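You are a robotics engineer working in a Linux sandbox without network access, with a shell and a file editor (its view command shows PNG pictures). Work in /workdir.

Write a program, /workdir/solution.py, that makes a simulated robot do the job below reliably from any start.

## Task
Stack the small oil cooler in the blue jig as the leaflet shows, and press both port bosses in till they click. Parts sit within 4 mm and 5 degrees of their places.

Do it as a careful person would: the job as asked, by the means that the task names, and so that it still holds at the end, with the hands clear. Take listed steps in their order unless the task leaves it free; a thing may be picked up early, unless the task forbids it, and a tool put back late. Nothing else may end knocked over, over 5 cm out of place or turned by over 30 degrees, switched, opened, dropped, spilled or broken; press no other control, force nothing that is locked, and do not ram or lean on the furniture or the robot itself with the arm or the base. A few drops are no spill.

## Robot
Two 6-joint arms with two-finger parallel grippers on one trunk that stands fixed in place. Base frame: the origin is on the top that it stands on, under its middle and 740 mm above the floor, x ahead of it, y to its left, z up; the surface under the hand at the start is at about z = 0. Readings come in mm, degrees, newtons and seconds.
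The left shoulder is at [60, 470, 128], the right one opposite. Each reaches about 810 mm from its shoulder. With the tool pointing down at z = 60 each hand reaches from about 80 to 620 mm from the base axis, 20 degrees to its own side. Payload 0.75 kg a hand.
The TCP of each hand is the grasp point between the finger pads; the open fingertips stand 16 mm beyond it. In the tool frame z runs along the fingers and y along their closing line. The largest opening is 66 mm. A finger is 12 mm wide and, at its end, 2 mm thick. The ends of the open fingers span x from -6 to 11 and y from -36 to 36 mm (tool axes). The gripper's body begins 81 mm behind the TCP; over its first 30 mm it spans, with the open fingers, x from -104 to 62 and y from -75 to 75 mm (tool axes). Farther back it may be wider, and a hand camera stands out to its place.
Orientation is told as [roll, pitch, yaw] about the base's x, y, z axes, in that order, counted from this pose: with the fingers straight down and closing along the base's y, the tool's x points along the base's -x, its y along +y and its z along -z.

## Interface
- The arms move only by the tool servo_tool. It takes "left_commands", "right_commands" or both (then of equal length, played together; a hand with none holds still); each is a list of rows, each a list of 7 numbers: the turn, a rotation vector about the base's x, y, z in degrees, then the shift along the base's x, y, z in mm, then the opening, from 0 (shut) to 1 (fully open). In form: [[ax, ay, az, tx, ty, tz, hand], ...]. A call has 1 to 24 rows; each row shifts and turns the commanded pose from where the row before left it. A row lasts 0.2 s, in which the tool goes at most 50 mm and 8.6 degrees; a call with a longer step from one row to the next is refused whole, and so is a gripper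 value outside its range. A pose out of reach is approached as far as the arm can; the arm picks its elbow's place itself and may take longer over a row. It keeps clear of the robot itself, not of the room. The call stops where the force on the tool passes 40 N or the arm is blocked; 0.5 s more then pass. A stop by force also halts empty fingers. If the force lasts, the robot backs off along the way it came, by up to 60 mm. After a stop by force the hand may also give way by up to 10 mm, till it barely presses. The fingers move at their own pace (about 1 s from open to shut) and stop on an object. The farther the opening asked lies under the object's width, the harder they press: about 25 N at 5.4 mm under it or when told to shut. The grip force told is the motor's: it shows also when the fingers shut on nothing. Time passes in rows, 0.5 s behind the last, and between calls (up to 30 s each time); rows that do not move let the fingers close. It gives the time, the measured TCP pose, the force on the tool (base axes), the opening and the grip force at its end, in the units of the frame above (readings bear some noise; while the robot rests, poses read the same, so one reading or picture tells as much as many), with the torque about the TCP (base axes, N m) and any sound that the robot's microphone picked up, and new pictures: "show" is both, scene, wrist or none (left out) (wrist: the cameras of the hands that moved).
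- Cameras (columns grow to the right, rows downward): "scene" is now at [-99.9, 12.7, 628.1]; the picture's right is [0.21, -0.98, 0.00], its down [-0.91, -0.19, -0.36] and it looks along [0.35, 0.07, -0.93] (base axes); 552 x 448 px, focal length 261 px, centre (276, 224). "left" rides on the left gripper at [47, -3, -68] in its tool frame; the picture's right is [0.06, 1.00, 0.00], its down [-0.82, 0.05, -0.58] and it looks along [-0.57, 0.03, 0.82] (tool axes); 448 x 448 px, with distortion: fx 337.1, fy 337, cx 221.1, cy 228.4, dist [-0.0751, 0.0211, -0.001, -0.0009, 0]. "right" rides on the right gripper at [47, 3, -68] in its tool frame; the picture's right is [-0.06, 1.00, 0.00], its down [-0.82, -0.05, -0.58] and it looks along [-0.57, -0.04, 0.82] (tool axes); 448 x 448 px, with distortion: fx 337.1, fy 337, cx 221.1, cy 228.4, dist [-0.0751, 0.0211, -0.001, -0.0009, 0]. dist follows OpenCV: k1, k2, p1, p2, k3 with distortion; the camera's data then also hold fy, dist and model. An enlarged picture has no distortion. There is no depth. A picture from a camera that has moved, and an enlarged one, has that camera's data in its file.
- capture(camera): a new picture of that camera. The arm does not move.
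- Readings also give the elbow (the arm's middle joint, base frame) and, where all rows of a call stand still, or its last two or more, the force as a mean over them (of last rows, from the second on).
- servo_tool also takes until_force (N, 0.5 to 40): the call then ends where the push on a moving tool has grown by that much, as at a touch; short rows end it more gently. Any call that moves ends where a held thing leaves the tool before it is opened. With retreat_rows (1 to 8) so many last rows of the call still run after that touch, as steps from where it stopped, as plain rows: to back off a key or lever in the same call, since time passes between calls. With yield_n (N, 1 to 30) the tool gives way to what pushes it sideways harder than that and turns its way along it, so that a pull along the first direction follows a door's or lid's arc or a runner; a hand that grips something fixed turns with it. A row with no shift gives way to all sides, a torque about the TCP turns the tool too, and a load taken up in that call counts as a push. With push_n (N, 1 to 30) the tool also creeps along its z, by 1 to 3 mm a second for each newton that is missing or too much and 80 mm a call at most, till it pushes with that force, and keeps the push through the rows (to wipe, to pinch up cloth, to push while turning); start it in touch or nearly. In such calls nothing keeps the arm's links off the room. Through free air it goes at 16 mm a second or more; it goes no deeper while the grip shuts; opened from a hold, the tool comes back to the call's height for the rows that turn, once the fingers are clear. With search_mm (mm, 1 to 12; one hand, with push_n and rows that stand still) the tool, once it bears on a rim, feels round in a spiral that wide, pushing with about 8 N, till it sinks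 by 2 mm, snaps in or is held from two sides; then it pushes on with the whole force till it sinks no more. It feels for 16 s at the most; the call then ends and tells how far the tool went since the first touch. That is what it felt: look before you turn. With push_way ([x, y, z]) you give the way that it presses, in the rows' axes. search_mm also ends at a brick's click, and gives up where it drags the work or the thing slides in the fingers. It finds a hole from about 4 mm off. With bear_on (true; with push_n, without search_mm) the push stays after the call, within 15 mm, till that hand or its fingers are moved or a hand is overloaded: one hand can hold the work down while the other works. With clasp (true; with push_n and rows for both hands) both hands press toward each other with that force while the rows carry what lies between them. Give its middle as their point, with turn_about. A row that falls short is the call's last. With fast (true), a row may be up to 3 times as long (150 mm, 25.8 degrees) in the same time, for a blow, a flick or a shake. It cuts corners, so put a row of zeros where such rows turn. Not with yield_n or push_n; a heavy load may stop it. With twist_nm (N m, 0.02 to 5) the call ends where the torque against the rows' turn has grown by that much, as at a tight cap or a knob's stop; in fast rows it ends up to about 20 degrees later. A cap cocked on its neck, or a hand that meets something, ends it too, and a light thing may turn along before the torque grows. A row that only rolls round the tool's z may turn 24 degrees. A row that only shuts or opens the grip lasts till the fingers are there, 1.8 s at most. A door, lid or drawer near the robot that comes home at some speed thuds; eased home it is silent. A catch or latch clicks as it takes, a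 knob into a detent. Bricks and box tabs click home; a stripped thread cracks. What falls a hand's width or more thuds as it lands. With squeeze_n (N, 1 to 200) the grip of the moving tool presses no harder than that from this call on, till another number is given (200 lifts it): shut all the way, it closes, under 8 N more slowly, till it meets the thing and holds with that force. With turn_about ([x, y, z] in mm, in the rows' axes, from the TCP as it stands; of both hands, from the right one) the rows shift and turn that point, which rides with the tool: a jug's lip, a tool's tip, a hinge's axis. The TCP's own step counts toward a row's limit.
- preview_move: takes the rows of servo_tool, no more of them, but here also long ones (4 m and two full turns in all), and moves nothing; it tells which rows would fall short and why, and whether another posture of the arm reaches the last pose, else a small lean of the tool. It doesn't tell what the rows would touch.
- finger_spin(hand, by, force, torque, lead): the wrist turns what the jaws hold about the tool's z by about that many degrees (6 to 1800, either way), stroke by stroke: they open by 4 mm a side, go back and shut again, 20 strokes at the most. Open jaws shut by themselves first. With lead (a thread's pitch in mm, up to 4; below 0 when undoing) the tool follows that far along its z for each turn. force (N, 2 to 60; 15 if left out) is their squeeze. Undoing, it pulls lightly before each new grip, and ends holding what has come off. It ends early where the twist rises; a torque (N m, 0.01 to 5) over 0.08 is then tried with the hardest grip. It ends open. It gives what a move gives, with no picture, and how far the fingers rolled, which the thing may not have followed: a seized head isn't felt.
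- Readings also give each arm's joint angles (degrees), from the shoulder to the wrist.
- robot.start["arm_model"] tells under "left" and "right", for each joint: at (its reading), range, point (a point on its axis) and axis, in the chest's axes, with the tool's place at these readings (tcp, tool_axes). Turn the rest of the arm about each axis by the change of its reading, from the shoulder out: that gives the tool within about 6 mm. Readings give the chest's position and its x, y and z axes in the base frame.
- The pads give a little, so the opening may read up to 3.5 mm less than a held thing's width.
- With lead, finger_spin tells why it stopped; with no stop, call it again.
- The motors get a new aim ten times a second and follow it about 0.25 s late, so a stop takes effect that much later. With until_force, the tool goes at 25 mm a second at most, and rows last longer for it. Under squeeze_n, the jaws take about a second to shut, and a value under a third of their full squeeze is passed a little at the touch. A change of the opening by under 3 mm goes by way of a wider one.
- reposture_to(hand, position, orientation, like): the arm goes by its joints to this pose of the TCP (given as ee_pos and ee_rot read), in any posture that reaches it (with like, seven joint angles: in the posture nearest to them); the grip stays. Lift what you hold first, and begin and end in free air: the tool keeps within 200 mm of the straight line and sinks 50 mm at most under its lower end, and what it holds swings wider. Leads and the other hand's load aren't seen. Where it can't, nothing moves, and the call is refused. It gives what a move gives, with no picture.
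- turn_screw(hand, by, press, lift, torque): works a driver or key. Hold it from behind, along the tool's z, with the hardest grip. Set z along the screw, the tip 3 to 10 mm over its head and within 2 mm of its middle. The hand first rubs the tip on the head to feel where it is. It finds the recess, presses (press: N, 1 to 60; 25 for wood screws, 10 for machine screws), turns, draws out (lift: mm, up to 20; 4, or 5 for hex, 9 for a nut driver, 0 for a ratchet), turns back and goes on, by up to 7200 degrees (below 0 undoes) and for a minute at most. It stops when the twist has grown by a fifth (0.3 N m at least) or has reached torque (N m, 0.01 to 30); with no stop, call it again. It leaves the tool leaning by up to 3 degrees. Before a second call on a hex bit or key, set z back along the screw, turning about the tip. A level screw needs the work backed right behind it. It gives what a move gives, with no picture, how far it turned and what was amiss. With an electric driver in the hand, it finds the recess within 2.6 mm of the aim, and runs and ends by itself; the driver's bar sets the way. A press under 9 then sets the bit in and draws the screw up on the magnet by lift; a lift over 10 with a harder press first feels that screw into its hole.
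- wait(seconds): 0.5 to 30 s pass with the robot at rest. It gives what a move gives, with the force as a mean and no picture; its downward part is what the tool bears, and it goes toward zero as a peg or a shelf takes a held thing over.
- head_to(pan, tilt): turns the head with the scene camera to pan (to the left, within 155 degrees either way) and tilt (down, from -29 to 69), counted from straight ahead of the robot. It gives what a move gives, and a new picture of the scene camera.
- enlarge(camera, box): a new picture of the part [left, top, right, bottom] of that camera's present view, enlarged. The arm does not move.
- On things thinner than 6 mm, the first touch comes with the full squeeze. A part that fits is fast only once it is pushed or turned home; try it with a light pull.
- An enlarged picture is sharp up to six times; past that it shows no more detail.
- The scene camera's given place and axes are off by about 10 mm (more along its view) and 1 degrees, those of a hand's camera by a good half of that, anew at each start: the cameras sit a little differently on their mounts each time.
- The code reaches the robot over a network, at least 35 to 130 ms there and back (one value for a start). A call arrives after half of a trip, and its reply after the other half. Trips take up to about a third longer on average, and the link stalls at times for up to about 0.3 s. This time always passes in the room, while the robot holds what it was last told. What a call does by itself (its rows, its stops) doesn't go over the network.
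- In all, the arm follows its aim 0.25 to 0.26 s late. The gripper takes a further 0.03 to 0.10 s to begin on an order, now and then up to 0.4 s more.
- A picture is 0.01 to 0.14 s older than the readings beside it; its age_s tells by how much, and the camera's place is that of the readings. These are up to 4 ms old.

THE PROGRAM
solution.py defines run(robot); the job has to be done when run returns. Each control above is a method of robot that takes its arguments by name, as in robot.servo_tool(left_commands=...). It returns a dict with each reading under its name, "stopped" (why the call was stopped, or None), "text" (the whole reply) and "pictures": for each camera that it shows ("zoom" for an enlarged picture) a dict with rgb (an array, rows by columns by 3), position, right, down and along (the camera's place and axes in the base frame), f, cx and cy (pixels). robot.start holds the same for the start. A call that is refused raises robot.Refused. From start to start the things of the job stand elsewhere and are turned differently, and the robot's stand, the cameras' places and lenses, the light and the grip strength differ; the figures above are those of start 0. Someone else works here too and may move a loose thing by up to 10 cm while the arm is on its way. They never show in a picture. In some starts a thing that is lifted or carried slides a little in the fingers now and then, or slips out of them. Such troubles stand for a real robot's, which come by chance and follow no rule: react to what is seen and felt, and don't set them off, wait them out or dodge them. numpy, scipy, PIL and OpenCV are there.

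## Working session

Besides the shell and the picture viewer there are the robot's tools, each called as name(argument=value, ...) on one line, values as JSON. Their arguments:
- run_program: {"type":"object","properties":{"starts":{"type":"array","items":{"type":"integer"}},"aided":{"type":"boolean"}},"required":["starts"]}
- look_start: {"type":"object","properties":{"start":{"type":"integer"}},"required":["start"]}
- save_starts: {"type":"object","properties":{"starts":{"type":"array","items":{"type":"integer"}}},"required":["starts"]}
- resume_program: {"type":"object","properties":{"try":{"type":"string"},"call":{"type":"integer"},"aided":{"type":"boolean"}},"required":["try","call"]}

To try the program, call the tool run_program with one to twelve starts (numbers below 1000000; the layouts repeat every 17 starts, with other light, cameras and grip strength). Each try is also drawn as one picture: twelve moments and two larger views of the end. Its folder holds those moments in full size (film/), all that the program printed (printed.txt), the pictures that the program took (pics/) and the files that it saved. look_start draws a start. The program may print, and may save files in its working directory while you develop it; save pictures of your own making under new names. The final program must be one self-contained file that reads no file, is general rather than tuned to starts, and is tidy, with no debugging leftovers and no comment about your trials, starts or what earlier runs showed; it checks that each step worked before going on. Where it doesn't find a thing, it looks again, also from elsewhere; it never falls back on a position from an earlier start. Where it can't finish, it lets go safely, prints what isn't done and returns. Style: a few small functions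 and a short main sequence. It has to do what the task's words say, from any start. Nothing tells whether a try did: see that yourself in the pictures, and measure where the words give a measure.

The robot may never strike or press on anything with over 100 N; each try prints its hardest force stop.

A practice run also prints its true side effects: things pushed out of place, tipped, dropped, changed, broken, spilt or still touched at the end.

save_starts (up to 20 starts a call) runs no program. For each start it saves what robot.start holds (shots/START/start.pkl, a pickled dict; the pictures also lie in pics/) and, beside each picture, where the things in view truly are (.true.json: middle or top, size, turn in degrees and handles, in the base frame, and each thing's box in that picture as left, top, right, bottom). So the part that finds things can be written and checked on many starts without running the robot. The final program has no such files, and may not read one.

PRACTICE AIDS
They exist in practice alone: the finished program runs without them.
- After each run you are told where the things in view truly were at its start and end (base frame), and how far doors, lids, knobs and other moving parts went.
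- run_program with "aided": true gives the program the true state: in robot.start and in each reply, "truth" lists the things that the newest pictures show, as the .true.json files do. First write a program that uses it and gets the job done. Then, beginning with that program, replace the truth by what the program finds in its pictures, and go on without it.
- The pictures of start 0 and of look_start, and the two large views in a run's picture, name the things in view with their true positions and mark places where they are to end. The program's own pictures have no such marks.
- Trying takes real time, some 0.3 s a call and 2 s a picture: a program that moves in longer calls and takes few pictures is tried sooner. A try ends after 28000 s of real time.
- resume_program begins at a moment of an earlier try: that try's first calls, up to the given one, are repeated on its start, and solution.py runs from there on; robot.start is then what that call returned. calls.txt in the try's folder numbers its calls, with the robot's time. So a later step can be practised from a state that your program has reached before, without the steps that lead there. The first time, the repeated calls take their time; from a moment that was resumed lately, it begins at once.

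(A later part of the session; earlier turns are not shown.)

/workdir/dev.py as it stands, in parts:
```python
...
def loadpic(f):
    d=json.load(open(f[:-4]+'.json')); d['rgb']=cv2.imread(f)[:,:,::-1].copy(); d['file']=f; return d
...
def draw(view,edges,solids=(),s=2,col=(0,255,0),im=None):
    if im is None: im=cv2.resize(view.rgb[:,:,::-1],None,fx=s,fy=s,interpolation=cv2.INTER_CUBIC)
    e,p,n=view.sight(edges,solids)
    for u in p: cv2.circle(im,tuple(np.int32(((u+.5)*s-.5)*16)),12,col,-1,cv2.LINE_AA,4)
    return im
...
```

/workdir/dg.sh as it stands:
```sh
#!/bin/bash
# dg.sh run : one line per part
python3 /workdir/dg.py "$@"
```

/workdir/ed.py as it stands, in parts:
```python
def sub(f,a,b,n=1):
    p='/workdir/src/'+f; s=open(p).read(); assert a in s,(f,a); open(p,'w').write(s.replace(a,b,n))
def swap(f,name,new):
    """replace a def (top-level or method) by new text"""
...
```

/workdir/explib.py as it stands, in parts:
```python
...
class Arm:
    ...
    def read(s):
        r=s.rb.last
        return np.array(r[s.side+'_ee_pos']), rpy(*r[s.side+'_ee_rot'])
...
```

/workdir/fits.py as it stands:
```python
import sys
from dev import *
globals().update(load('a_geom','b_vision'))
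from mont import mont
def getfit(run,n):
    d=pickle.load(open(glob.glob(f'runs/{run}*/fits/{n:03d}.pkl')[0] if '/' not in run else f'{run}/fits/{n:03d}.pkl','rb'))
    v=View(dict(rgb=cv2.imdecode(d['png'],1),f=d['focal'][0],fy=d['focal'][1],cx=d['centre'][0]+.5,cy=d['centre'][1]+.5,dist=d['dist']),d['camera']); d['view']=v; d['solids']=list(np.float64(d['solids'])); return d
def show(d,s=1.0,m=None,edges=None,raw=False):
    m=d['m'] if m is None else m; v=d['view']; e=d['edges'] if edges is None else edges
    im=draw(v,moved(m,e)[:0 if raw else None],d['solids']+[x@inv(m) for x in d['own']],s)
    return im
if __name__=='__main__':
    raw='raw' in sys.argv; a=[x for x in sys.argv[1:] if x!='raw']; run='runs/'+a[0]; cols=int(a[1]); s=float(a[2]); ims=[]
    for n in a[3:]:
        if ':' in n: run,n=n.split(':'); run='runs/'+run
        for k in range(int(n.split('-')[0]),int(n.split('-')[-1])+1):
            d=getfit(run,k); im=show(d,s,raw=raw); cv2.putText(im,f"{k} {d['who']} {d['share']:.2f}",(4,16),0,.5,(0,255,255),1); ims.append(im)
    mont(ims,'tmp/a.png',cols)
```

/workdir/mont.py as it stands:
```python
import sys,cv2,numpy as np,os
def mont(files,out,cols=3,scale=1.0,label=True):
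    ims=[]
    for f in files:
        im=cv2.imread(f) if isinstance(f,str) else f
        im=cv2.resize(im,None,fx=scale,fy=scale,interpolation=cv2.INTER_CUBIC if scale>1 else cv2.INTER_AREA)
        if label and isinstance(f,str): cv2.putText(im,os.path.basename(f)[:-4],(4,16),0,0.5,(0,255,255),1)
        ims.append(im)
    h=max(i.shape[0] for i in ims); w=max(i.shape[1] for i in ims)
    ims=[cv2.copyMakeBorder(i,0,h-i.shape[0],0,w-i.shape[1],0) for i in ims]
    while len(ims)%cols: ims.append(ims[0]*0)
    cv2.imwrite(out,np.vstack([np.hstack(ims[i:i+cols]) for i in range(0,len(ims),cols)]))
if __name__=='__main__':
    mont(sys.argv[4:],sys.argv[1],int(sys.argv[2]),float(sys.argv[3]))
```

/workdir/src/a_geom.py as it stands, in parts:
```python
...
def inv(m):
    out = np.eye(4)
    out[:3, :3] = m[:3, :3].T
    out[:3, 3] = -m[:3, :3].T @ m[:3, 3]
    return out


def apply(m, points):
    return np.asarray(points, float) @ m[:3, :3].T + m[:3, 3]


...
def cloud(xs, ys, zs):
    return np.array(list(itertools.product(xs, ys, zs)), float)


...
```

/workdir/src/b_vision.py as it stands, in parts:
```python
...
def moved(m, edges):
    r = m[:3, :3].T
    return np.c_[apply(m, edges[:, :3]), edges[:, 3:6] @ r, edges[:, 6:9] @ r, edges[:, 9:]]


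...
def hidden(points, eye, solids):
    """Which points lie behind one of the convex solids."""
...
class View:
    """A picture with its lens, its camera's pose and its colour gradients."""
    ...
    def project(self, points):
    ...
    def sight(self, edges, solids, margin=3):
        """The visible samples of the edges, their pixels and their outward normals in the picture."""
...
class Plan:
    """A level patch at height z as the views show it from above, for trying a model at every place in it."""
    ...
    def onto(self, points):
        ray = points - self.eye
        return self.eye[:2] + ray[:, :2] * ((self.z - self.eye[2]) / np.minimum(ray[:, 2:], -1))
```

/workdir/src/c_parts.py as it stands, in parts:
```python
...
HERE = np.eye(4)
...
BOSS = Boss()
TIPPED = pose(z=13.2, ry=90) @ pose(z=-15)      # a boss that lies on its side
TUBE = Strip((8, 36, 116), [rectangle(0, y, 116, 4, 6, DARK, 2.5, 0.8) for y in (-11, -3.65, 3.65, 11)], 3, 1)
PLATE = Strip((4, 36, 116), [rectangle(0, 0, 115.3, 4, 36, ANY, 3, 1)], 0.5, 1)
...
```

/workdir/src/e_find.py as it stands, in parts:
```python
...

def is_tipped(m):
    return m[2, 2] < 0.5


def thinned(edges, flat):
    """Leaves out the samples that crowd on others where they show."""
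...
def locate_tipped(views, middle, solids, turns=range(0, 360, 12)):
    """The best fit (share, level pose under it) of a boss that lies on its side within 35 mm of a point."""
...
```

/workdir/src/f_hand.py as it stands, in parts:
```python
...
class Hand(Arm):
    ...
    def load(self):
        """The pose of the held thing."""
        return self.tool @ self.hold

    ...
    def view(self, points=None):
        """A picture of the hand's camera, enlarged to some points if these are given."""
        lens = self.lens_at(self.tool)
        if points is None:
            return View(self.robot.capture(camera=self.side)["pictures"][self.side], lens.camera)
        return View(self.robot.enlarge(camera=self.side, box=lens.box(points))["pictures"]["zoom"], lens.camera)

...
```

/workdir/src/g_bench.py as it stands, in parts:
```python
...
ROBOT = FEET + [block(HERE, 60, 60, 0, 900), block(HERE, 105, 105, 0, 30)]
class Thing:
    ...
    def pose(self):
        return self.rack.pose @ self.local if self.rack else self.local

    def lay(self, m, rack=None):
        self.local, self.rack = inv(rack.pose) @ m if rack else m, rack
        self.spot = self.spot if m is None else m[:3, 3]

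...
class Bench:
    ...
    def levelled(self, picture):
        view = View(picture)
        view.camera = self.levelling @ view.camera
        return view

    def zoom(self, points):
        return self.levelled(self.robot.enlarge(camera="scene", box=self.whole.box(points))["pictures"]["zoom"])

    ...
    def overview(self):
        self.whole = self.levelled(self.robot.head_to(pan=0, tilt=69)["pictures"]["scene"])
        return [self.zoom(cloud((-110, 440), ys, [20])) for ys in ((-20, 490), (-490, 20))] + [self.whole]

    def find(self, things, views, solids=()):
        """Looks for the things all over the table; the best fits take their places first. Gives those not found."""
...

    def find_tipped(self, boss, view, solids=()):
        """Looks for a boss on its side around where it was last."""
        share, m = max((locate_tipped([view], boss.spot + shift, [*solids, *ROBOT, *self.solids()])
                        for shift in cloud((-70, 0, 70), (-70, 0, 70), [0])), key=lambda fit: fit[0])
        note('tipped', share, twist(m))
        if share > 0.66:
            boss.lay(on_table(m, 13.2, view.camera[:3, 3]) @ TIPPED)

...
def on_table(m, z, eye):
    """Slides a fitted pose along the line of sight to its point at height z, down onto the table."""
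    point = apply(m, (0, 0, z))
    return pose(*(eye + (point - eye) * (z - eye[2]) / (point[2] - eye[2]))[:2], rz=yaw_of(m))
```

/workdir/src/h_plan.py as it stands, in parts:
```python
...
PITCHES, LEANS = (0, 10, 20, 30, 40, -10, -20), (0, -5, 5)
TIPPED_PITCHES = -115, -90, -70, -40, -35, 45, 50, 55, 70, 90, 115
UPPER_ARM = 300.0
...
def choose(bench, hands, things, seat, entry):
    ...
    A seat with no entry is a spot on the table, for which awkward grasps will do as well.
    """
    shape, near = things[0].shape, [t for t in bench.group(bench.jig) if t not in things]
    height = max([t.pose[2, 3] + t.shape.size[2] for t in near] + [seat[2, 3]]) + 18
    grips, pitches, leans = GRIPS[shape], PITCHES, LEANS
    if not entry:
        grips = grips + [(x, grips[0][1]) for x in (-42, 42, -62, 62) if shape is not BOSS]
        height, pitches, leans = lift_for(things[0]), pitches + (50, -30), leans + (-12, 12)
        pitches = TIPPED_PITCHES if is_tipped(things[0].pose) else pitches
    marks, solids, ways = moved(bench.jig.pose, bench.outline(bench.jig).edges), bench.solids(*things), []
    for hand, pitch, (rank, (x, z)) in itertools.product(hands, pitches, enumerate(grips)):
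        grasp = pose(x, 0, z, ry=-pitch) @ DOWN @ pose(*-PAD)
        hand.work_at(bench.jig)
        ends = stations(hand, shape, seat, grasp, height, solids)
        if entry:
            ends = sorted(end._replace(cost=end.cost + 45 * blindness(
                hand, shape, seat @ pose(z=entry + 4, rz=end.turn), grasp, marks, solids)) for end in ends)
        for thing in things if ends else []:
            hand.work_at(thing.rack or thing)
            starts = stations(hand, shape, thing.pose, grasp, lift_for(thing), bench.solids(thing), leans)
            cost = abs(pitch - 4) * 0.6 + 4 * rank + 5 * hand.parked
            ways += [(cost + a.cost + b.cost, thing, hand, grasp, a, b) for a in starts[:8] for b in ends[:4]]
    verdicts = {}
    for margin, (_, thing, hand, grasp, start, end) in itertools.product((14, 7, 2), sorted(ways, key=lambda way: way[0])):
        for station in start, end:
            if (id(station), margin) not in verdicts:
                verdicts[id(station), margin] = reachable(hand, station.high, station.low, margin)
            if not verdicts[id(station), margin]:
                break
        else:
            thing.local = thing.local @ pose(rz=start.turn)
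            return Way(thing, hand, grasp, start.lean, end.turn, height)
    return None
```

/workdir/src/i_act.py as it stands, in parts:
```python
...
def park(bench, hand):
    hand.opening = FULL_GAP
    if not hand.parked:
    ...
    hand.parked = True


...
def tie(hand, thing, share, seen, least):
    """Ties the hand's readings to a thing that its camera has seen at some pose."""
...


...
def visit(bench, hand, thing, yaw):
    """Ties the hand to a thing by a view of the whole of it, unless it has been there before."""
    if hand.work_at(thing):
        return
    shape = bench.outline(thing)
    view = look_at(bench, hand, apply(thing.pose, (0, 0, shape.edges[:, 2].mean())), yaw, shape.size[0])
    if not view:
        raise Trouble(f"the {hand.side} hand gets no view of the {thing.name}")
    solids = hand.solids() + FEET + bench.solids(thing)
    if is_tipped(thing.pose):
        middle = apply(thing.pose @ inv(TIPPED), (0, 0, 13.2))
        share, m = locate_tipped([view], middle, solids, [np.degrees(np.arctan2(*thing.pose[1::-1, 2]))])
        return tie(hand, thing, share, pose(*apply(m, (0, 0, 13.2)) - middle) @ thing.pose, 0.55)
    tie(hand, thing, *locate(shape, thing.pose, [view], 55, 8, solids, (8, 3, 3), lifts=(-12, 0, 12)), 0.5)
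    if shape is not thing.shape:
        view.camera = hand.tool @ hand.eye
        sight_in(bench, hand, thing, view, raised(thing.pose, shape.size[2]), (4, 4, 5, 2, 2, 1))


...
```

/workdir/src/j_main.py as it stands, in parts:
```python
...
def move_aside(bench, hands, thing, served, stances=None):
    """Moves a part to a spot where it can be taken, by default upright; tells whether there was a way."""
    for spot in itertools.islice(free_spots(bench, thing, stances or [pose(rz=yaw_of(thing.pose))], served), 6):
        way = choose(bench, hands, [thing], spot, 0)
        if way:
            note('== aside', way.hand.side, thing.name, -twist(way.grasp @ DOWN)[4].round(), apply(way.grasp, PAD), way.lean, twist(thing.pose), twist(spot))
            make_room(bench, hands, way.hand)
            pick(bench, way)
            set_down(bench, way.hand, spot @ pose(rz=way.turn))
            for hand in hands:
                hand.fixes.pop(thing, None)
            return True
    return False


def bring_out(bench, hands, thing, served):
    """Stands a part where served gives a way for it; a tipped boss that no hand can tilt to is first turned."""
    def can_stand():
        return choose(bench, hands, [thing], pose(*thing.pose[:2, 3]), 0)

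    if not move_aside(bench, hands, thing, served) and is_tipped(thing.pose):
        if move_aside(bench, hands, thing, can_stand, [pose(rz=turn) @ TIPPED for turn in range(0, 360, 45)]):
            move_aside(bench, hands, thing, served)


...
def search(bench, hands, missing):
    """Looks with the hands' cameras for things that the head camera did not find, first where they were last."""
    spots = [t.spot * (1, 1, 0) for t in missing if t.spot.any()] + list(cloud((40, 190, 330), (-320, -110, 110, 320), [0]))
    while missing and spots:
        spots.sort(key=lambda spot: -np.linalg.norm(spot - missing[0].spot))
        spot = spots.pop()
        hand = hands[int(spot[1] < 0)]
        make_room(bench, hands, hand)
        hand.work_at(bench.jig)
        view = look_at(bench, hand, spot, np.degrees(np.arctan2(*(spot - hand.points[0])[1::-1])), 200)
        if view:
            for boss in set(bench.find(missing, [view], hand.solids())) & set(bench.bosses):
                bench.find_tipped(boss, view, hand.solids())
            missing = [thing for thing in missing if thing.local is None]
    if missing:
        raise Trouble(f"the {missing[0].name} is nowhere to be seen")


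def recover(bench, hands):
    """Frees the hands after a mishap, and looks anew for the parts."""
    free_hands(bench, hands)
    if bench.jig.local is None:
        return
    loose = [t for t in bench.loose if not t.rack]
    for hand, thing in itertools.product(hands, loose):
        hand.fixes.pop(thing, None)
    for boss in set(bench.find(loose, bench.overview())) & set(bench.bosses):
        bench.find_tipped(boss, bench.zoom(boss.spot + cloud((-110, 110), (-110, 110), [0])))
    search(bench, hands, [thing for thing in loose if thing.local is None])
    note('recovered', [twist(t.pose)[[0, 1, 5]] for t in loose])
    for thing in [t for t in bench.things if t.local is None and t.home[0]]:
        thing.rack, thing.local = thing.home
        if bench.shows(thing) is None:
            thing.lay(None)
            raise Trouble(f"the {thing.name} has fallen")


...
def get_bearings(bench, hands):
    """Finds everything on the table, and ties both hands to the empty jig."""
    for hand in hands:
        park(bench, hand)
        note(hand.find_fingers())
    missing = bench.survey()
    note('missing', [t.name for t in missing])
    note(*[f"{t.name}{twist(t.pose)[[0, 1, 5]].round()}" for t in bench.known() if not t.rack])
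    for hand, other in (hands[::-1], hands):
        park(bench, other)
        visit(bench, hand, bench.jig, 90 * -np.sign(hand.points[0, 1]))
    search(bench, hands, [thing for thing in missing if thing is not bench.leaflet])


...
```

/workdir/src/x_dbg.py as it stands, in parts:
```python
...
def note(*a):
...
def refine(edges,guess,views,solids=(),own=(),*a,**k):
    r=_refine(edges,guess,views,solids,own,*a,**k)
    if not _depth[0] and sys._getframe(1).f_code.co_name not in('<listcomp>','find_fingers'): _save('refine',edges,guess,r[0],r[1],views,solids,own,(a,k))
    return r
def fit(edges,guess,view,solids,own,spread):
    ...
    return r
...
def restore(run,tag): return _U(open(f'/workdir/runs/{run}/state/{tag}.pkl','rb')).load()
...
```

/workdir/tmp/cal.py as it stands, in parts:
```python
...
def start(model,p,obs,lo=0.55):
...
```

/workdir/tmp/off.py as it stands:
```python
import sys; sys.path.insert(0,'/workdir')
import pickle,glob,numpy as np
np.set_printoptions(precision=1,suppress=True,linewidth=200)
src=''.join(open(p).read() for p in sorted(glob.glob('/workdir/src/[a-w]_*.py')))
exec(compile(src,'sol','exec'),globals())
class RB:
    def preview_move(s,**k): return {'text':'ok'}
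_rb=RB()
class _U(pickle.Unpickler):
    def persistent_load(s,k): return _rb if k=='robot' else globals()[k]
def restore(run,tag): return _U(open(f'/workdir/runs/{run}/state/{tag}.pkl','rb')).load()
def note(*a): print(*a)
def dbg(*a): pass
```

```bash
cd /workdir; for s in 16 1; do echo; echo START $s; awk '/== boss/{p=1} p' runs/029_start$s/log.txt | cut -c1-700 | grep -v '^[0-9]* scan' | grep -v see_held | head -60; done
```

```text
START 16
479 == boss 1 left 10.0 [ 0.  0. 17.] 0 200 68.0006624911042
486   fit032 visit 0.9 [-4.4  2.5 10.3  0.8  0.1  0. ] 
490   fit033 fit_group 0.79 [ 2.7 -0.  -7.9 -0.1 -0.2 -0. ] [0.9 0.2 1.4 0.9 0.9 2. ]
494 gripped t 223.7 gap 25.7 F [1.0, 1.5, 0.6] fix [ 10.8 -18.8  -4.7] [0.4 1.9 2.4] 
495 lifted t 226.3 gap 25.7 F [0.8, -0.4, -2.8] fix [ 10.8 -18.8  -4.7] [0.4 1.9 2.4] 
506   fit037 fit_group 0.89 [ 0.1 -1.4 -0.9  0.   0.  -0.2] [0.7 0.6 1.3 1.2 1.1 0.9]
506 first t 239.6 gap 25.7 F [-0.6, 5.8, -0.7] err [19.8  0.8  1.1 -0.1  0.2  0.2] fix [ 10.7 -15.9  -1.6] [-0.1  1.7  2.6] 
511   fit039 fit_group 0.81 [ 0.2 -0.1  0.3  0.   0.  -0. ] [0.6 0.4 0.7 0.4 0.4 0.3]
511 hover t 244.9 gap 25.7 F [0.2, 0.5, -2.5] err [-0.4  0.2 -1.   0.2  0.3  0.1] fix [ 10.9 -15.6  -1.9] [-0.1  1.7  2.6] 
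512 lowered 8.0 t 246.6 gap 25.7 F [0.0, -2.9, -2.2] err [ 0.6 -0.1  8.4  0.1 -0.1 -0.1] fix [ 10.9 -15.6  -1.9] [-0.1  1.7  2.6] 
513 !! stopped in row 3 (left hand): it sank and bears again, or is held from two sides; the commanded pose is now the measured one
513 searched t 259.8 gap 25.2 F [-0.6, 4.3, 1.2] err [ 0.1 -2.   0.9 -0.4 -2.9  0.3] fix [ 10.9 -15.6  -1.9] [-0.1  1.7  2.6] 
513 time: 259.8 | left_ee_pos: [165.2, -99.5, 78.1] | left_ee_rot: [0.0, -14.7, -72.1] | left_wrist_force: [-0.6, 4.3, 1.2] | left_mean force: [0.1, 1.12, 9.53] | left_torque: [-0.09, 0.06, -0.04] | left_finger_gap: 25.2 | left_grip_force: 33.1 | left_joint angles: [80.2, 38.7, 0.0, 61.7, -2.2, 65.2, 8.7] | left_elbow: [100.3, 240.4, 322.2] | right_ee_pos: [309.4, -438.9, 257.1] | right_ee_rot: [-2.1, 14.3, -3.3] | right_wrist_force: [-0.1, 0.1, -0.3] | right_mean force: [0.2, 0.04, 0.04] | right_torque: [0.02, 0.0, 0.01] | right_finger_gap: 65.6 | right_grip_force: 0.1 | right_joint angles: [6.8, -10.9, 0.0, 97.7, 0.4, 107.7, 9.9] | right_elbow: [62.9, -471.6, 436.1] | left joints allow a t
516   fit042 fit_group 0.87 [ 1.6 -0.6 -0.   0.  -0.  -0. ] [0.6 1.  1.6 1.2 1.2 1.1]
516 first t 262.0 gap 25.2 F [0.4, -4.1, 0.8] err [ 29.9   0.7  15.9   0.4 -14.1   0.8] fix [ 11.  -13.9  -2.2] [-0.1  1.7  2.6] 
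516 !! trouble the left arm does not reach
521 lowered 14 t 273.5 gap 25.2 F [0.9, 2.0, -0.3] err [-0.6  0.  18.5 -0.1 -0.6  0. ] fix [ 10.8 -18.8  -4.7] [0.4 1.9 2.4] 
525 lowered 10 t 279.5 gap 25.2 F [0.6, -1.1, -0.9] err [-1.1  0.1  9.8 -0.2  0.2  0.1] fix [ 10.8 -18.8  -4.7] [0.4 1.9 2.4] 
526 lowered 7 t 281.4 gap 25.2 F [0.6, 1.1, -0.5] err [-1.1 -0.2  6.8 -0.1  0.2 -0.1] fix [ 10.8 -18.8  -4.7] [0.4 1.9 2.4] 
527 lowered 4 t 283.2 gap 25.2 F [0.2, -0.3, -0.3] err [-1.4 -0.3  4.1 -0.1  0.3  0. ] fix [ 10.8 -18.8  -4.7] [0.4 1.9 2.4] 
528 lowered 1 t 285.0 gap 25.2 F [1.0, 0.9, -0.2] err [-2.3  0.1  0.8  0.   0.1 -0.1] fix [ 10.8 -18.8  -4.7] [0.4 1.9 2.4] 
529 lowered -2 t 286.4 gap 25.2 F [0.0, 2.7, -1.3] err [-0.1 -0.5 -1.  -0.2 -0.2  0. ] fix [ 10.8 -18.8  -4.7] [0.4 1.9 2.4] 
530 lowered -5 t 288.2 gap 25.2 F [0.6, 1.2, 10.6] err [-0.7 -0.6 -2.4 -0.2 -0.3  0. ] fix [ 10.8 -18.8  -4.7] [0.4 1.9 2.4] 
538 recovered [array([ 83.3, 299.3, 135.6]), array([ 23.3, 167.1,  -0. ]), array([362.2, 281.7,  -0. ])]
540 == boss 1 left 10.0 [ 0.  0. 17.] 0 200 68.0006624911042
545   fit043 visit 0.9 [-7.2  3.3 10.7  1.   0.6  0. ] 
549   fit044 fit_group 0.78 [ 2.2  0.5 -8.  -0.1 -0.1 -0. ] [0.9 0.2 1.4 0.9 0.9 2. ]
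553 gripped t 328.5 gap 25.3 F [0.5, 0.7, 0.6] fix [ 12.1 -15.9  -5.1] [0.7 1.3 2.5] 
554 lifted t 331.1 gap 25.3 F [0.4, -2.2, -1.3] fix [ 12.1 -15.9  -5.1] [0.7 1.3 2.5] 
566   fit048 fit_group 0.89 [-0.2  0.  -0.8  0.1 -0.  -0. ] [0.7 0.7 1.4 1.2 1.1 1. ]
566 first t 345.9 gap 25.3 F [-1.7, 5.4, -1.1] err [22.1 -0.8  4.5 -0.5 -0.1 -0.2] fix [ 11.3 -14.   -1.4] [-0.   1.7  2.7] 
570   fit050 fit_group 0.79 [ 0.3  0.3  0.3  0.   0.  -0. ] [0.7 0.4 0.7 0.4 0.4 0.4]
570 hover t 349.9 gap 25.3 F [1.2, -5.4, -1.5] err [ 0.   0.  -1.5 -0.1 -0.4 -0.2] fix [ 10.9 -13.8  -1.7] [-0.   1.7  2.7] 
571 lowered 8.0 t 351.9 gap 25.3 F [0.4, 2.6, 0.2] err [-0.2  0.2 10.1  0.2 -0.1 -0.2] fix [ 10.9 -13.8  -1.7] [-0.   1.7  2.7] 
572 searched t 369.6 gap 25.2 F [-3.5, 5.7, 12.2] err [ 3.  -0.9  4.2 -0.6 -1.9  0.2] fix [ 10.9 -13.8  -1.7] [-0.   1.7  2.7] 
572 time: 369.6 | left_ee_pos: [168.2, -104.7, 80.9] | left_ee_rot: [-0.4, -13.4, -72.3] | left_wrist_force: [-3.5, 5.7, 12.2] | left_mean force: [-1.45, 1.52, 10.02] | left_torque: [0.01, 0.17, -0.03] | left_finger_gap: 25.2 | left_grip_force: 33.0 | left_joint angles: [79.8, 40.9, 0.0, 56.8, -1.4, 69.0, 7.8] | left_elbow: [101.2, 231.2, 317.2] | right_ee_pos: [309.2, -438.8, 257.4] | right_ee_rot: [-2.2, 14.2, -3.4] | right_wrist_force: [-0.3, 0.6, -0.8] | right_mean force: [0.05, 0.0, -0.03] | right_torque: [0.01, 0.03, 0.01] | right_finger_gap: 65.6 | right_grip_force: 0.1 | right_joint angles: [6.8, -11.0, 0.0, 97.7, 0.4, 107.7, 10.0] | right_elbow: [60.3, -468.4, 434.3] | left joints a
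575   fit052 fit_group 0.89 [ 0.2 -0.3 -0.3  0.1  0.  -0.1] [0.7 0.6 1.3 1.2 1.1 1. ]
575 first t 371.6 gap 25.2 F [-1.7, 5.1, 4.6] err [ 24.1   1.7 -13.1  -0.3  -1.7  -0.3] fix [ 11.2 -13.3  -1.5] [0.  1.7 2.7] 
584   fit054 fit_group 0.84 [-0.3 -0.7  0.4  0.   0.  -0. ] [1.1 0.5 0.7 0.4 0.4 0.4]
584 hover t 382.5 gap 25.3 F [-0.5, 5.1, -2.0] err [-1.2 -0.4 -7.9  0.3  0.8 -0.2] fix [ 12.1 -13.1  -1.9] [0.1 1.6 2.7] 
591   fit056 fit_group 0.78 [-1.  -0.  -0.1  0.   0.  -0.1] [0.6 0.4 0.7 0.4 0.4 0.4]
591 hover t 389.9 gap 25.3 F [1.6, -4.0, 0.8] err [ 0.6 -0.7 -0.2  0.2  0.   0.1] fix [ 12.5 -13.8  -1.8] [0.1 1.6 2.8] 
592 lowered 8.0 t 391.9 gap 25.3 F [-0.8, 1.1, -1.9] err [-1.2 -1.   6.6 -0.2  0.2  0.1] fix [ 12.5 -13.8  -1.8] [0.1 1.6 2.8] 
593 !! heard: snap
593 !! stopped in row 3 (left hand): it sank and bears again, or is held from two sides; the commanded pose is now the measured one
593 searched t 395.6 gap 25.3 F [0.7, -5.2, 7.2] err [ 0.9 -0.7  0.2 -0.3 -0.6  0.2] fix [ 12.5 -13.8  -1.8] [0.1 1.6 2.8] snap
593 time: 395.6 | left_ee_pos: [166.1, -101.7, 73.6] | left_ee_rot: [0.0, -11.4, -72.6] | left_wrist_force: [0.7, -5.2, 7.2] | left_mean force: [-0.1, -0.15, 6.91] | left_torque: [0.27, 0.11, 0.03] | left_finger_gap: 25.3 | left_grip_force: 33.2 | left_joint angles: [80.0, 42.1, 0.0, 55.8, -1.6, 70.9, 7.7] | left_elbow: [105.2, 230.6, 309.4] | right_ee_pos: [309.2, -438.8, 257.4] | right_ee_rot: [-2.2, 14.2, -3.4] | right_wrist_force: [0.2, -0.1, 0.7] | right_mean force: [-0.21, 0.06, 0.06] | right_torque: [-0.01, 0.01, 0.0] | right_finger_gap: 65.6 | right_grip_force: 0.0 | right_joint angles: [6.8, -11.0, 0.0, 97.7, 0.4, 107.7, 10.0] | right_elbow: [60.3, -468.4, 434.3] | left joints allow
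598   fit057 shows 0.86 [ 1.2 -1.5 -0.   0.   0.   0. ] [0.6 0.5 0.5 0.5 1.  1. ]
598 boss 1 placed 1 [ 1.2 -1.5 -0.   0.   0.   0. ]
598 checkpoint 1
600 == DROP boss 2
604   fit058 visit 0.9 [-2.9  3.2  9.1 -0.2  0.4  0. ] 
608   fit059 fit_group 0.82 [ 1.8 -2.3 -6.8  0.  -0.1 -0. ] [0.7 0.2 1.6 0.9 0.9 2. ]
612 gripped t 422.2 gap 25.9 F [0.2, 0.5, 0.0] fix [ 10.9 -15.1  -4.1] [-0.1  1.3  2.9] snap
613 lifted t 424.9 gap 25.9 F [1.9, -2.0, -0.9] fix [ 10.9 -15.1  -4.1] [-0.1  1.3  2.9] snap
624   fit061 <genexpr> 0.12 [ 0.1 -1.1  1.2  0.  -0.   3.2] 
624   fit062 <genexpr> 0.04 [ 1.3  0.1 -1.5 -0.  -0.   5.2] 
624   fit063 <genexpr> 0.08 [-1.8  1.7 -0.4 -0.   0.   1.6] 
624   fit064 <genexpr> 0.08 [-1.8  0.9 -0.8 -0.  -0.   9.2] 
624   fit065 <genexpr> 0.05 [ 2.6 -2.4  0.6  0.  -0.   7.4] 

START 1
140 == boss 1 left -0.0 [ 0.  0. 17.] 0 180 68.0
147   fit030 visit 0.91 [-4.1  3.4 11.7  0.1 -0.3  0. ] 
151   fit031 fit_group 0.83 [ 0.7 -1.4 -7.3  0.  -0.2  0.1] [0.6 0.2 1.6 0.9 0.9 1.9]
156 gripped t 193.1 gap 25.4 F [0.7, 0.0, 0.2] fix [-2.1  8.9 -3. ] [-0.1  2.7  0.4] 
157 lifted t 195.8 gap 25.4 F [-0.1, 0.1, -1.1] fix [-2.1  8.9 -3. ] [-0.1  2.7  0.4] 
166   fit035 fit_group 0.86 [-0.5 -4.8 -1.6 -0.1 -0.1  0.3] [0.5 0.7 1.5 1.2 1.2 1.1]
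166 first t 205.9 gap 25.4 F [1.1, -2.9, 0.7] err [24.5  4.4  5.1 -0.  -0.4 -0.1] fix [8.1 8.5 3. ] [0.2 2.8 0. ] 
171   fit037 fit_group 0.65 [-0.3  0.9  0.1  0.  -0.  -0. ] [0.7 0.4 0.8 0.4 0.4 0.4]
171 hover t 211.4 gap 25.4 F [0.3, -5.6, 1.4] err [ 0.6 -1.4  0.9 -0.1 -0.3 -0.1] fix [7.2 8.2 3. ] [0.3 2.8 0.1] 
174   fit039 fit_group 0.59 [-0.4  0.  -0.1  0.  -0.  -0. ] [1.  0.3 0.8 0.4 0.4 0.4]
174 hover t 213.1 gap 25.4 F [0.3, -1.4, 0.4] err [ 0.2  0.5  0.2  0.3 -0.1 -0.1] fix [7.3 7.7 3. ] [0.3 2.8 0.1] 
175 lowered 8.0 t 215.1 gap 25.4 F [-0.2, 3.9, 0.4] err [-1.7 -0.   7.8  0.1  0.2  0.1] fix [7.3 7.7 3. ] [0.3 2.8 0.1] 
176 !! heard: snap
176 !! stopped in row 3 (left hand): it sank and bears again, or is held from two sides; the commanded pose is now the measured one
176 searched t 217.3 gap 25.4 F [-0.6, 1.4, 2.0] err [ 1.2  0.2  2.3  0.1 -0.9 -0.2] fix [7.3 7.7 3. ] [0.3 2.8 0.1] snap
176 time: 217.3 | left_ee_pos: [162.0, -60.6, 74.8] | left_ee_rot: [1.3, -3.4, -88.5] | left_wrist_force: [-0.6, 1.4, 2.0] | left_mean force: [0.21, -2.31, 7.31] | left_torque: [-0.11, 0.16, -0.08] | left_finger_gap: 25.4 | left_grip_force: 32.9 | left_joint angles: [79.4, 38.2, 0.0, 61.9, -0.8, 76.3, -8.9] | left_elbow: [103.8, 239.9, 326.2] | right_ee_pos: [325.8, -462.3, 258.9] | right_ee_rot: [-1.4, 16.1, -2.0] | right_wrist_force: [0.3, -0.1, 0.0] | right_mean force: [0.04, -0.11, -0.13] | right_torque: [0.0, 0.01, -0.02] | right_finger_gap: 65.5 | right_grip_force: 0.0 | right_joint angles: [1.9, -7.1, 0.0, 93.7, -0.3, 109.6, 3.6] | right_elbow: [81.5, -470.4, 433.5] | left joints allo
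181   fit040 shows 0.91 [ 0.7  0.3  0.  -0.   0.   0. ] [0.5 0.5 0.5 0.5 0.9 1. ]
181 boss 1 placed 1 [ 0.7  0.3  0.  -0.   0.   0. ]
181 checkpoint 1
183 == DROP boss 2
187   fit041 visit 0.88 [-3.3 13.1 14.3  0.3 -0.1  0. ] 
191   fit042 fit_group 0.83 [ 4.2  0.4 -5.5  0.1 -0.2  0.1] [0.3 0.3 1.8 1.  0.9 1.9]
196 gripped t 247.4 gap 25.4 F [-0.9, -2.6, 1.7] fix [-3.6  5.4 -5.7] [ 0.6  3.  -0.1] snap
198 lifted t 252.5 gap 25.4 F [-0.1, 0.7, -0.3] fix [-3.6  5.4 -5.7] [ 0.6  3.  -0.1] snap
209 recovered [array([168.4, 337.1,  84.4]), array([ 90. , 322.6,  -0. ])]
211 == boss 2 left -0.0 [ 0.  0. 17.] 0 200 86.0
216   fit044 visit 0.26 [ -9.9  13.5 -10.6  -0.4  -0.6   0. ] 
216 !! trouble the left hand does not see the boss 2 where it was
224 recovered [array([168.4, 337.1,  84.4]), array([ 90. , 322.6,  -0. ])]
226 == boss 2 left -0.0 [ 0.  0. 17.] 0 200 86.0
231   fit045 visit 0.29 [-12.   10.4 -12.7   0.5   0.1   0. ] 
231 !! trouble the left hand does not see the boss 2 where it was
239 recovered [array([168.4, 337.1,  84.4]), array([ 90.1, 322.6,  -0. ])]
241 == boss 2 left -0.0 [ 0.  0. 17.] 0 200 86.0
246   fit046 visit 0.29 [-16.8   8.   13.5   0.6  -0.8   0. ] 
246 !! trouble the left hand does not see the boss 2 where it was
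254 recovered [array([168.4, 337.1,  84.4]), array([ 90.1, 322.7,  -0. ])]
256 == boss 2 left -0.0 [ 0.  0. 17.] 0 200 86.0
261   fit047 visit 0.27 [-16.3   7.2  13.7   0.5  -0.1   0. ] 
261 !! trouble the left hand does not see the boss 2 where it was
269 recovered [array([168.4, 337.1,  84.4]), array([ 90.1, 322.7,  -0. ])]
271 == boss 2 left -0.0 [ 0.  0. 17.] 0 200 86.0
276   fit048 visit 0.28 [-11.2  10.9 -15.6   0.6   0.3   0. ] 
276 !! trouble the left hand does not see the boss 2 where it was
284 cpu 62
```

```bash
cd /workdir; ./dg.sh 029 | cut -c1-200 | head -12; grep -n "tipped" runs/029_start16/log.txt | head -5; awk '{print $4}' runs/029_start16/calls.txt | sort | uniq -c; awk '{print $4}' runs/029_start16/calls.txt | uniq -c | sort -rn | head -3;  ls runs/029_start16/pics | awk -F_ '$1>660 && $1<720' | grep png | tr '\n' ' '; python3 fits.py 029_start1 3 1 44 45 029_start16:61
```

```text
029_start1 headerR20 upperR-10 boss1L0 snap 
   !!176 stopped in row 3 (left hand): it sank and bears again, or is held from two sides; the commanded pose is now th DROPboss2 
   209 recovered [array([168.4, 337.1,  84.4]), array([ 90. , 322.6,  -0. ])] boss2L0 
   !!216 trouble the left hand does not see the boss 2 where it was 
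   224 recovered [array([168.4, 337.1,  84.4]), array([ 90. , 322.6,  -0. ])] boss2L0 
   !!231 trouble the left hand does not see the boss 2 where it was 
   239 recovered [array([168.4, 337.1,  84.4]), array([ 90.1, 322.6,  -0. ])] boss2L0 
   !!246 trouble the left hand does not see the boss 2 where it was 
   254 recovered [array([168.4, 337.1,  84.4]), array([ 90.1, 322.7,  -0. ])] boss2L0 
   !!261 trouble the left hand does not see the boss 2 where it was 
   269 recovered [array([168.4, 337.1,  84.4]), array([ 90.1, 322.7,  -0. ])] boss2L0 
   !!276 trouble the left hand does not see the boss 2 where it was 284 cpu 62
194:624 tipped 0.4884770367932257 [364.8 278.4  -1.9   0.1   0.1 -98.2]
250:628 tipped 0.5130516729304092 [ 364.7  280.1   -0.     0.1    0.1 -107.2]
306:632 tipped 0.5652551606992079 [ 365.6  279.6   -2.     0.2    0.1 -116.5]
362:636 tipped 0.4299984488399129 [ 363.5  278.9    1.5   -0.    -0.  -106.7]
418:640 tipped 0.5945895450065436 [370.2 276.9  -3.   -0.2   0.3  67.6]
     88 capture
     51 enlarge
      9 head_to
    566 preview_move
    229 servo_tool
    382 preview_move
     14 servo_tool
      7 servo_tool
661_zoom.png 662_zoom.png 663_zoom.png 667_left.png 671_left.png 675_left.png 680_left.png 684_left.png 688_left.png 692_left.png 700_right.png 704_right.png 708_right.png 712_right.png 717_right.png 
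```

View /workdir/tmp/a.png

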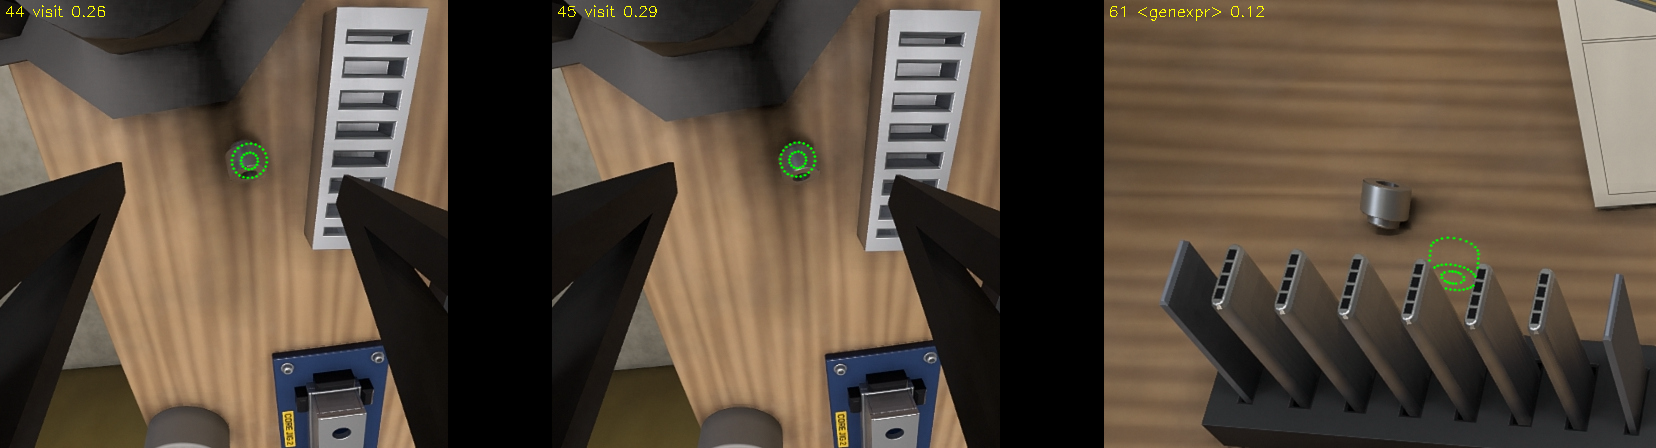

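```bash
cd /workdir; python3 - <<'EOF'
from fits import *
d=getfit('runs/029_start1',44); im=d['view'].rgb[110:210,200:300,::-1]
fs=sorted(glob.glob('runs/029_start1/pics/*zoom.png')); print(fs[-4:])
z=cv2.imread(fs[-2]); 
ims=[cv2.resize(im,None,fx=4,fy=4,interpolation=cv2.INTER_CUBIC),cv2.resize(z[220:320,170:270],None,fx=4,fy=4,interpolation=cv2.INTER_CUBIC),cv2.imread('runs/029_start16/pics/667_left.png')]
mont(ims,'tmp/a.png',3)
EOF
grep -n "==" runs/029_start16/log.txt | head -4; python3 - <<'EOF'
import pickle
L=pickle.load(open('/workdir/runs/029_start16/log.pkl','rb'))
from collections import Counter
import re
print(Counter(re.sub(r'\d+','N',r['text'])[:230] for n,k,r in L[:479] if n=='preview_move').most_common(4))
print([i for i,(n,k,r) in enumerate(L[:479]) if n!='preview_move'][-120::10])
EOF
```

```text
['runs/029_start1/pics/302_zoom.png', 'runs/029_start1/pics/303_zoom.png', 'runs/029_start1/pics/318_zoom.png', 'runs/029_start1/pics/319_zoom.png']
22:413 == header plate right -0.0 [0. 0. 9.] 0 180 42.0
43:447 == upper tank right -0.0 [ 0.  0. 18.] 0 0 42.0
67:479 == boss 1 left 10.0 [ 0.  0. 17.] 0 200 68.0006624911042
99:540 == boss 1 left 10.0 [ 0.  0. 17.] 0 200 68.0006624911042
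[('every row is in reach', 267), ('right hand would fall short: row N, N, N, N, N, N (row N: the arm would meet the other arm; short by N.N mm and N.N degrees; another posture of the arm reaches the last pose)', 28), ('right hand would fall short: row N, N, N, N, N, N (row N: the arm would meet the other arm; short by N.N mm and N.N degrees; no clear posture reaches the last pose from here; it does with the tool turned by [-N.N, -N.N, N.N] degre', 26), ('right hand would fall short: row N, N, N, N, N, N (row N: the arm would meet the other arm; short by N.N mm and N.N degrees; no clear posture reaches the last pose from here; it does with the tool turned by [N.N, -N.N, N.N] degree', 24)]
[0, 14, 410, 425, 436, 451, 463, 473]
```

View /workdir/tmp/a.png

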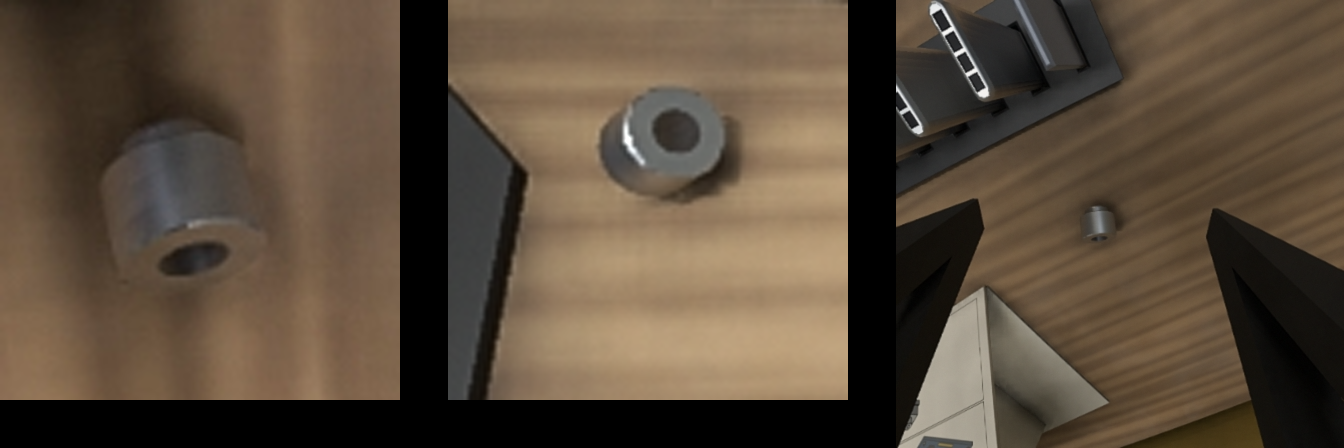

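```bash
cd /workdir; cat > tmp/e.py <<'EOF'
from ed import *
sub('c_parts.py','''TIPPED = pose(z=13.2, ry=90) @ pose(z=-15)      # a boss that lies on its side
''','''# How a boss can rest: upright, on the rims of spigot and ring, or on its side; the ring's middle is over the origin.
RING = np.array([0, 0, 15.0])
STANCES = HERE, pose(z=16, ry=56) @ pose(*-RING), pose(z=13.2, ry=90) @ pose(*-RING)
''')
swap('e_find.py','is_tipped','''
def is_tipped(m):
    return m[2, 2] < 0.9
''')
swap('e_find.py','locate_tipped','''
def locate_boss(view, middle, stance, solids, turns=(0,)):
    """The best fit (share, level pose under it) of a boss in a stance, within 35 mm of a point."""
    plan, own = Plan([view], middle, 70, 14, 1.0, solids), [s @ inv(stance) for s in BOSS.solids]

    def outline(m):
        edges = moved(stance, BOSS.outline(apply(inv(m @ stance), plan.eye)))
        edges = edges[~hidden(edges[:, :3], apply(inv(m), plan.eye), own)]
        return thinned(edges, plan.onto(apply(m, edges[:, :3])))

    starts = [plan.search(outline(m), m, 35, [0], own, 1)[0] for m in (pose(*middle[:2], rz=turn) for turn in turns)]
    m, share, _ = max((refine(outline(m), m, [view], solids, own, (4, 4, 6, 1, 1, 8))
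                       for _, m in sorted(starts, key=lambda start: -start[0])[:4]), key=lambda found: found[1])
    return share * len(view.sight(moved(m, outline(m)), solids)[0]) / len(outline(m)), m
''')
swap('g_bench.py','find_tipped','''
    def find_stance(self, boss, view, solids=()):
        """Finds how a boss rests where it has been seen, or else anywhere around where it was last."""
        shifts = [0] if boss.local is not None else cloud((-70, 0, 70), (-70, 0, 70), [0])
        solids = [*solids, *ROBOT, *self.solids(boss)]
        fits = [(*locate_boss(view, boss.spot + shift, stance, solids, range(0, 360, 12) if is_tipped(stance) else [0]), stance)
                for shift in shifts for stance in STANCES]
        note('stances', np.round(np.reshape([f[0] for f in fits], (-1, 3)).max(0) * 100))
        share, m, stance = max(fits, key=lambda fit: fit[0])
        if share > 0.66:
            boss.lay(on_table(m, 14, view.camera[:3, 3]) @ stance)
''')
sub('h_plan.py','''-115, -90, -70, -40, -35, 45, 50, 55, 70, 90, 115''','''-115, -90, -70, -55, -40, -35, -20, 20, 35, 45, 50, 55, 70, 90, 115''')
sub('h_plan.py','''        for station in start, end:''','''        for station in end, start:''')
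sub('i_act.py','''        middle = apply(thing.pose @ inv(TIPPED), (0, 0, 13.2))
        share, m = locate_tipped([view], middle, solids, [np.degrees(np.arctan2(*thing.pose[1::-1, 2]))])
        return tie(hand, thing, share, pose(*apply(m, (0, 0, 13.2)) - middle) @ thing.pose, 0.55)
''','''        middle = apply(thing.pose, RING)
        share, m = locate_boss(view, middle, pose(*-middle[:2]) @ thing.pose, solids)
        return tie(hand, thing, share, pose(*apply(m, (0, 0, middle[2])) - middle) @ thing.pose, 0.55)
''')
sub('j_main.py','''[pose(rz=turn) @ TIPPED for turn in range(0, 360, 45)]''','''[pose(rz=turn) @ STANCES[-1] for turn in range(0, 360, 45)]''')
sub('j_main.py','''            for boss in set(bench.find(missing, [view], hand.solids())) & set(bench.bosses):
                bench.find_tipped(boss, view, hand.solids())
''','''            bench.find(missing, [view], hand.solids())
            for boss in [thing for thing in missing if thing.shape is BOSS]:
                bench.find_stance(boss, view, hand.solids())
''')
sub('j_main.py','''    for boss in set(bench.find(loose, bench.overview())) & set(bench.bosses):
        bench.find_tipped(boss, bench.zoom(boss.spot + cloud((-110, 110), (-110, 110), [0])))
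''','''    bench.find(loose, bench.overview())
    for boss in [thing for thing in loose if thing.shape is BOSS]:
        bench.find_stance(boss, bench.zoom(boss.spot + cloud((-110, 110), (-110, 110), [0])))
''')
sub('j_main.py','''    for hand, other in (hands[::-1], hands):
        park(bench, other)
        visit(bench, hand, bench.jig, 90 * -np.sign(hand.points[0, 1]))
''','''    for hand in hands:
        visit(bench, hand, bench.jig, 90 * -np.sign(hand.points[0, 1]))
        park(bench, hand)
''')
sub('x_dbg.py',"not in('<listcomp>','find_fingers')","not in('<listcomp>','<genexpr>','find_fingers')")
EOF
PYTHONPATH=. python3 tmp/e.py; cat > tmp/ly.py <<'EOF'
exec(open('/workdir/tmp/off.py').read())
from dev import loadpic,draw
from mont import mont
import time
ims=[]
for run,ck,files,spot in (('028_start1',19,['929_zoom','935_left','939_left'],(87,340)),('028_start13',18,['743_zoom','749_left','753_left'],(-56,128)),('029_start1',1,['318_zoom',sorted(glob.glob('runs/029_start1/pics/*left.png'))[-1][-12:-4]],(87,340)),('029_start16',1,['663_zoom','667_left','671_left','675_left'],(362,281))):
    for f in files:
        b,hands=restore(run,ck)
        p=loadpic(f'runs/{run}/pics/{f}.png')
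        if 'zoom' in f: v=b.levelled(p)
        else: v=View(p)
        t=time.time(); boss=b.bosses[1]; boss.lay(pose(*spot)); boss.lay(None)
        b.find_stance(boss,v); m=boss.pose
        if m is None: print(run,f,'none'); continue
        print(run,f,apply(m,RING),m[:3,2].round(2)*100,round(time.time()-t,1))
        im=draw(v,moved(m,BOSS.outline(apply(inv(m),v.camera[:3,3]))),[s@inv(m) for s in BOSS.solids],6)
        c=np.int32(v.project(apply(m,(0,0,12)))*6).clip(200,None); ims.append(im[c[1]-200:c[1]+200,c[0]-200:c[0]+200])
mont([i for i in ims if i.size],'tmp/a.png',6,0.6)
EOF
python3 tmp/ly.py
```

```text
stances [66. 75. 81.]
028_start1 929_zoom [ 67.82 333.14  13.2 ] [-96.  27.   0.] 1.7
stances [51. 62. 82.]
028_start1 935_left [ 71.68 307.54  13.2 ] [-98.  22.   0.] 1.9
stances [47. 55. 71.]
028_start1 939_left [ 89.55 312.31  13.2 ] [-97.  23.   0.] 1.9
stances [64. 67. 81.]
028_start13 743_zoom [-67.6  156.22  13.2 ] [-20.  98.   0.] 1.9
stances [48. 68. 61.]
028_start13 749_left [-72.09 131.75  16.  ] [-80. -21.  56.] 1.8
stances [58. 63. 77.]
028_start13 753_left [-80.15 115.75  13.2 ] [-23.  97.   0.] 1.9
stances [74. 87. 64.]
029_start1 318_zoom [ 90.24 330.28  16.  ] [  8. -83.  56.] 1.9
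stances [41. 58. 46.]
029_start1 310_left none
stances [39. 68. 44.]
029_start16 663_zoom [363.41 280.01  16.  ] [ 81. -18.  56.] 1.9
stances [39. 55. 55.]
029_start16 667_left none
stances [39. 57. 58.]
029_start16 671_left none
stances [41. 58. 41.]
029_start16 675_left none
```

View /workdir/tmp/a.png

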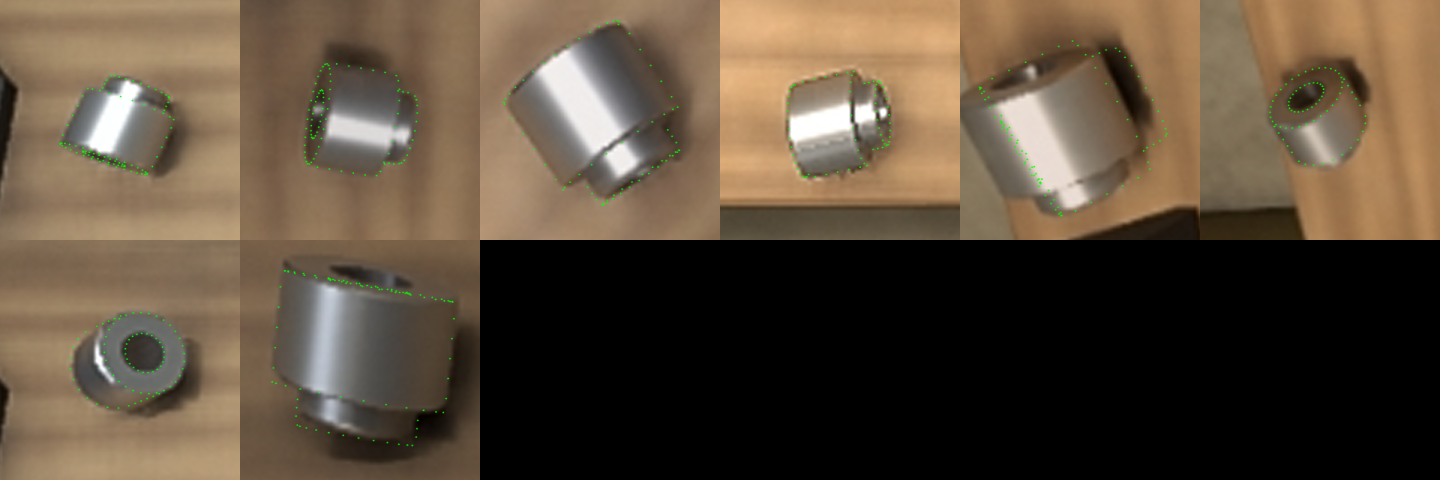

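```bash
cd /workdir; cat > tmp/ly2.py <<'EOF'
exec(open('/workdir/tmp/off.py').read())
from dev import loadpic,draw
from mont import mont
ims=[]
for run,ck,files,spot in (('029_start1',1,['318_zoom',sorted(glob.glob('runs/029_start1/pics/*left.png'))[-1][-12:-4]],(90,330)),('029_start16',1,['663_zoom','667_left','671_left','675_left'],(362,281))):
    b,hands=restore(run,ck)
    for f in files:
        p=loadpic(f'runs/{run}/pics/{f}.png')
        v=b.levelled(p) if 'zoom' in f else View(p)
        R=[]
        for a in range(36,66,3):
            st=pose(z=16,ry=a)@pose(*-RING)
            s,m=locate_boss(v,np.array(spot),st,[],range(0,360,12)); R.append((s,a,m@st))
        print(f,[f'{a}:{s:.2f}' for s,a,m in R]); m=max(R,key=lambda r:r[0])[2]
        im=draw(v,moved(m,BOSS.outline(apply(inv(m),v.camera[:3,3]))),[s@inv(m) for s in BOSS.solids],6)
        c=np.int32(v.project(apply(m,(0,0,12)))*6).clip(250,None); ims.append(im[c[1]-250:c[1]+250,c[0]-250:c[0]+250])
mont([i for i in ims if i.size],'tmp/a.png',3,0.8)
EOF
python3 tmp/ly2.py
```

```text
318_zoom ['36:0.90', '39:0.89', '42:0.90', '45:0.89', '48:0.89', '51:0.88', '54:0.87', '57:0.86', '60:0.85', '63:0.80']
310_left ['36:0.55', '39:0.59', '42:0.61', '45:0.65', '48:0.64', '51:0.63', '54:0.59', '57:0.54', '60:0.51', '63:0.46']
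663_zoom ['36:0.45', '39:0.45', '42:0.69', '45:0.74', '48:0.77', '51:0.75', '54:0.68', '57:0.67', '60:0.53', '63:0.54']
667_left ['36:0.42', '39:0.54', '42:0.59', '45:0.61', '48:0.62', '51:0.61', '54:0.58', '57:0.51', '60:0.59', '63:0.55']
671_left ['36:0.52', '39:0.53', '42:0.54', '45:0.56', '48:0.57', '51:0.68', '54:0.59', '57:0.57', '60:0.57', '63:0.54']
675_left ['36:0.55', '39:0.63', '42:0.67', '45:0.68', '48:0.67', '51:0.65', '54:0.63', '57:0.56', '60:0.53', '63:0.53']
```

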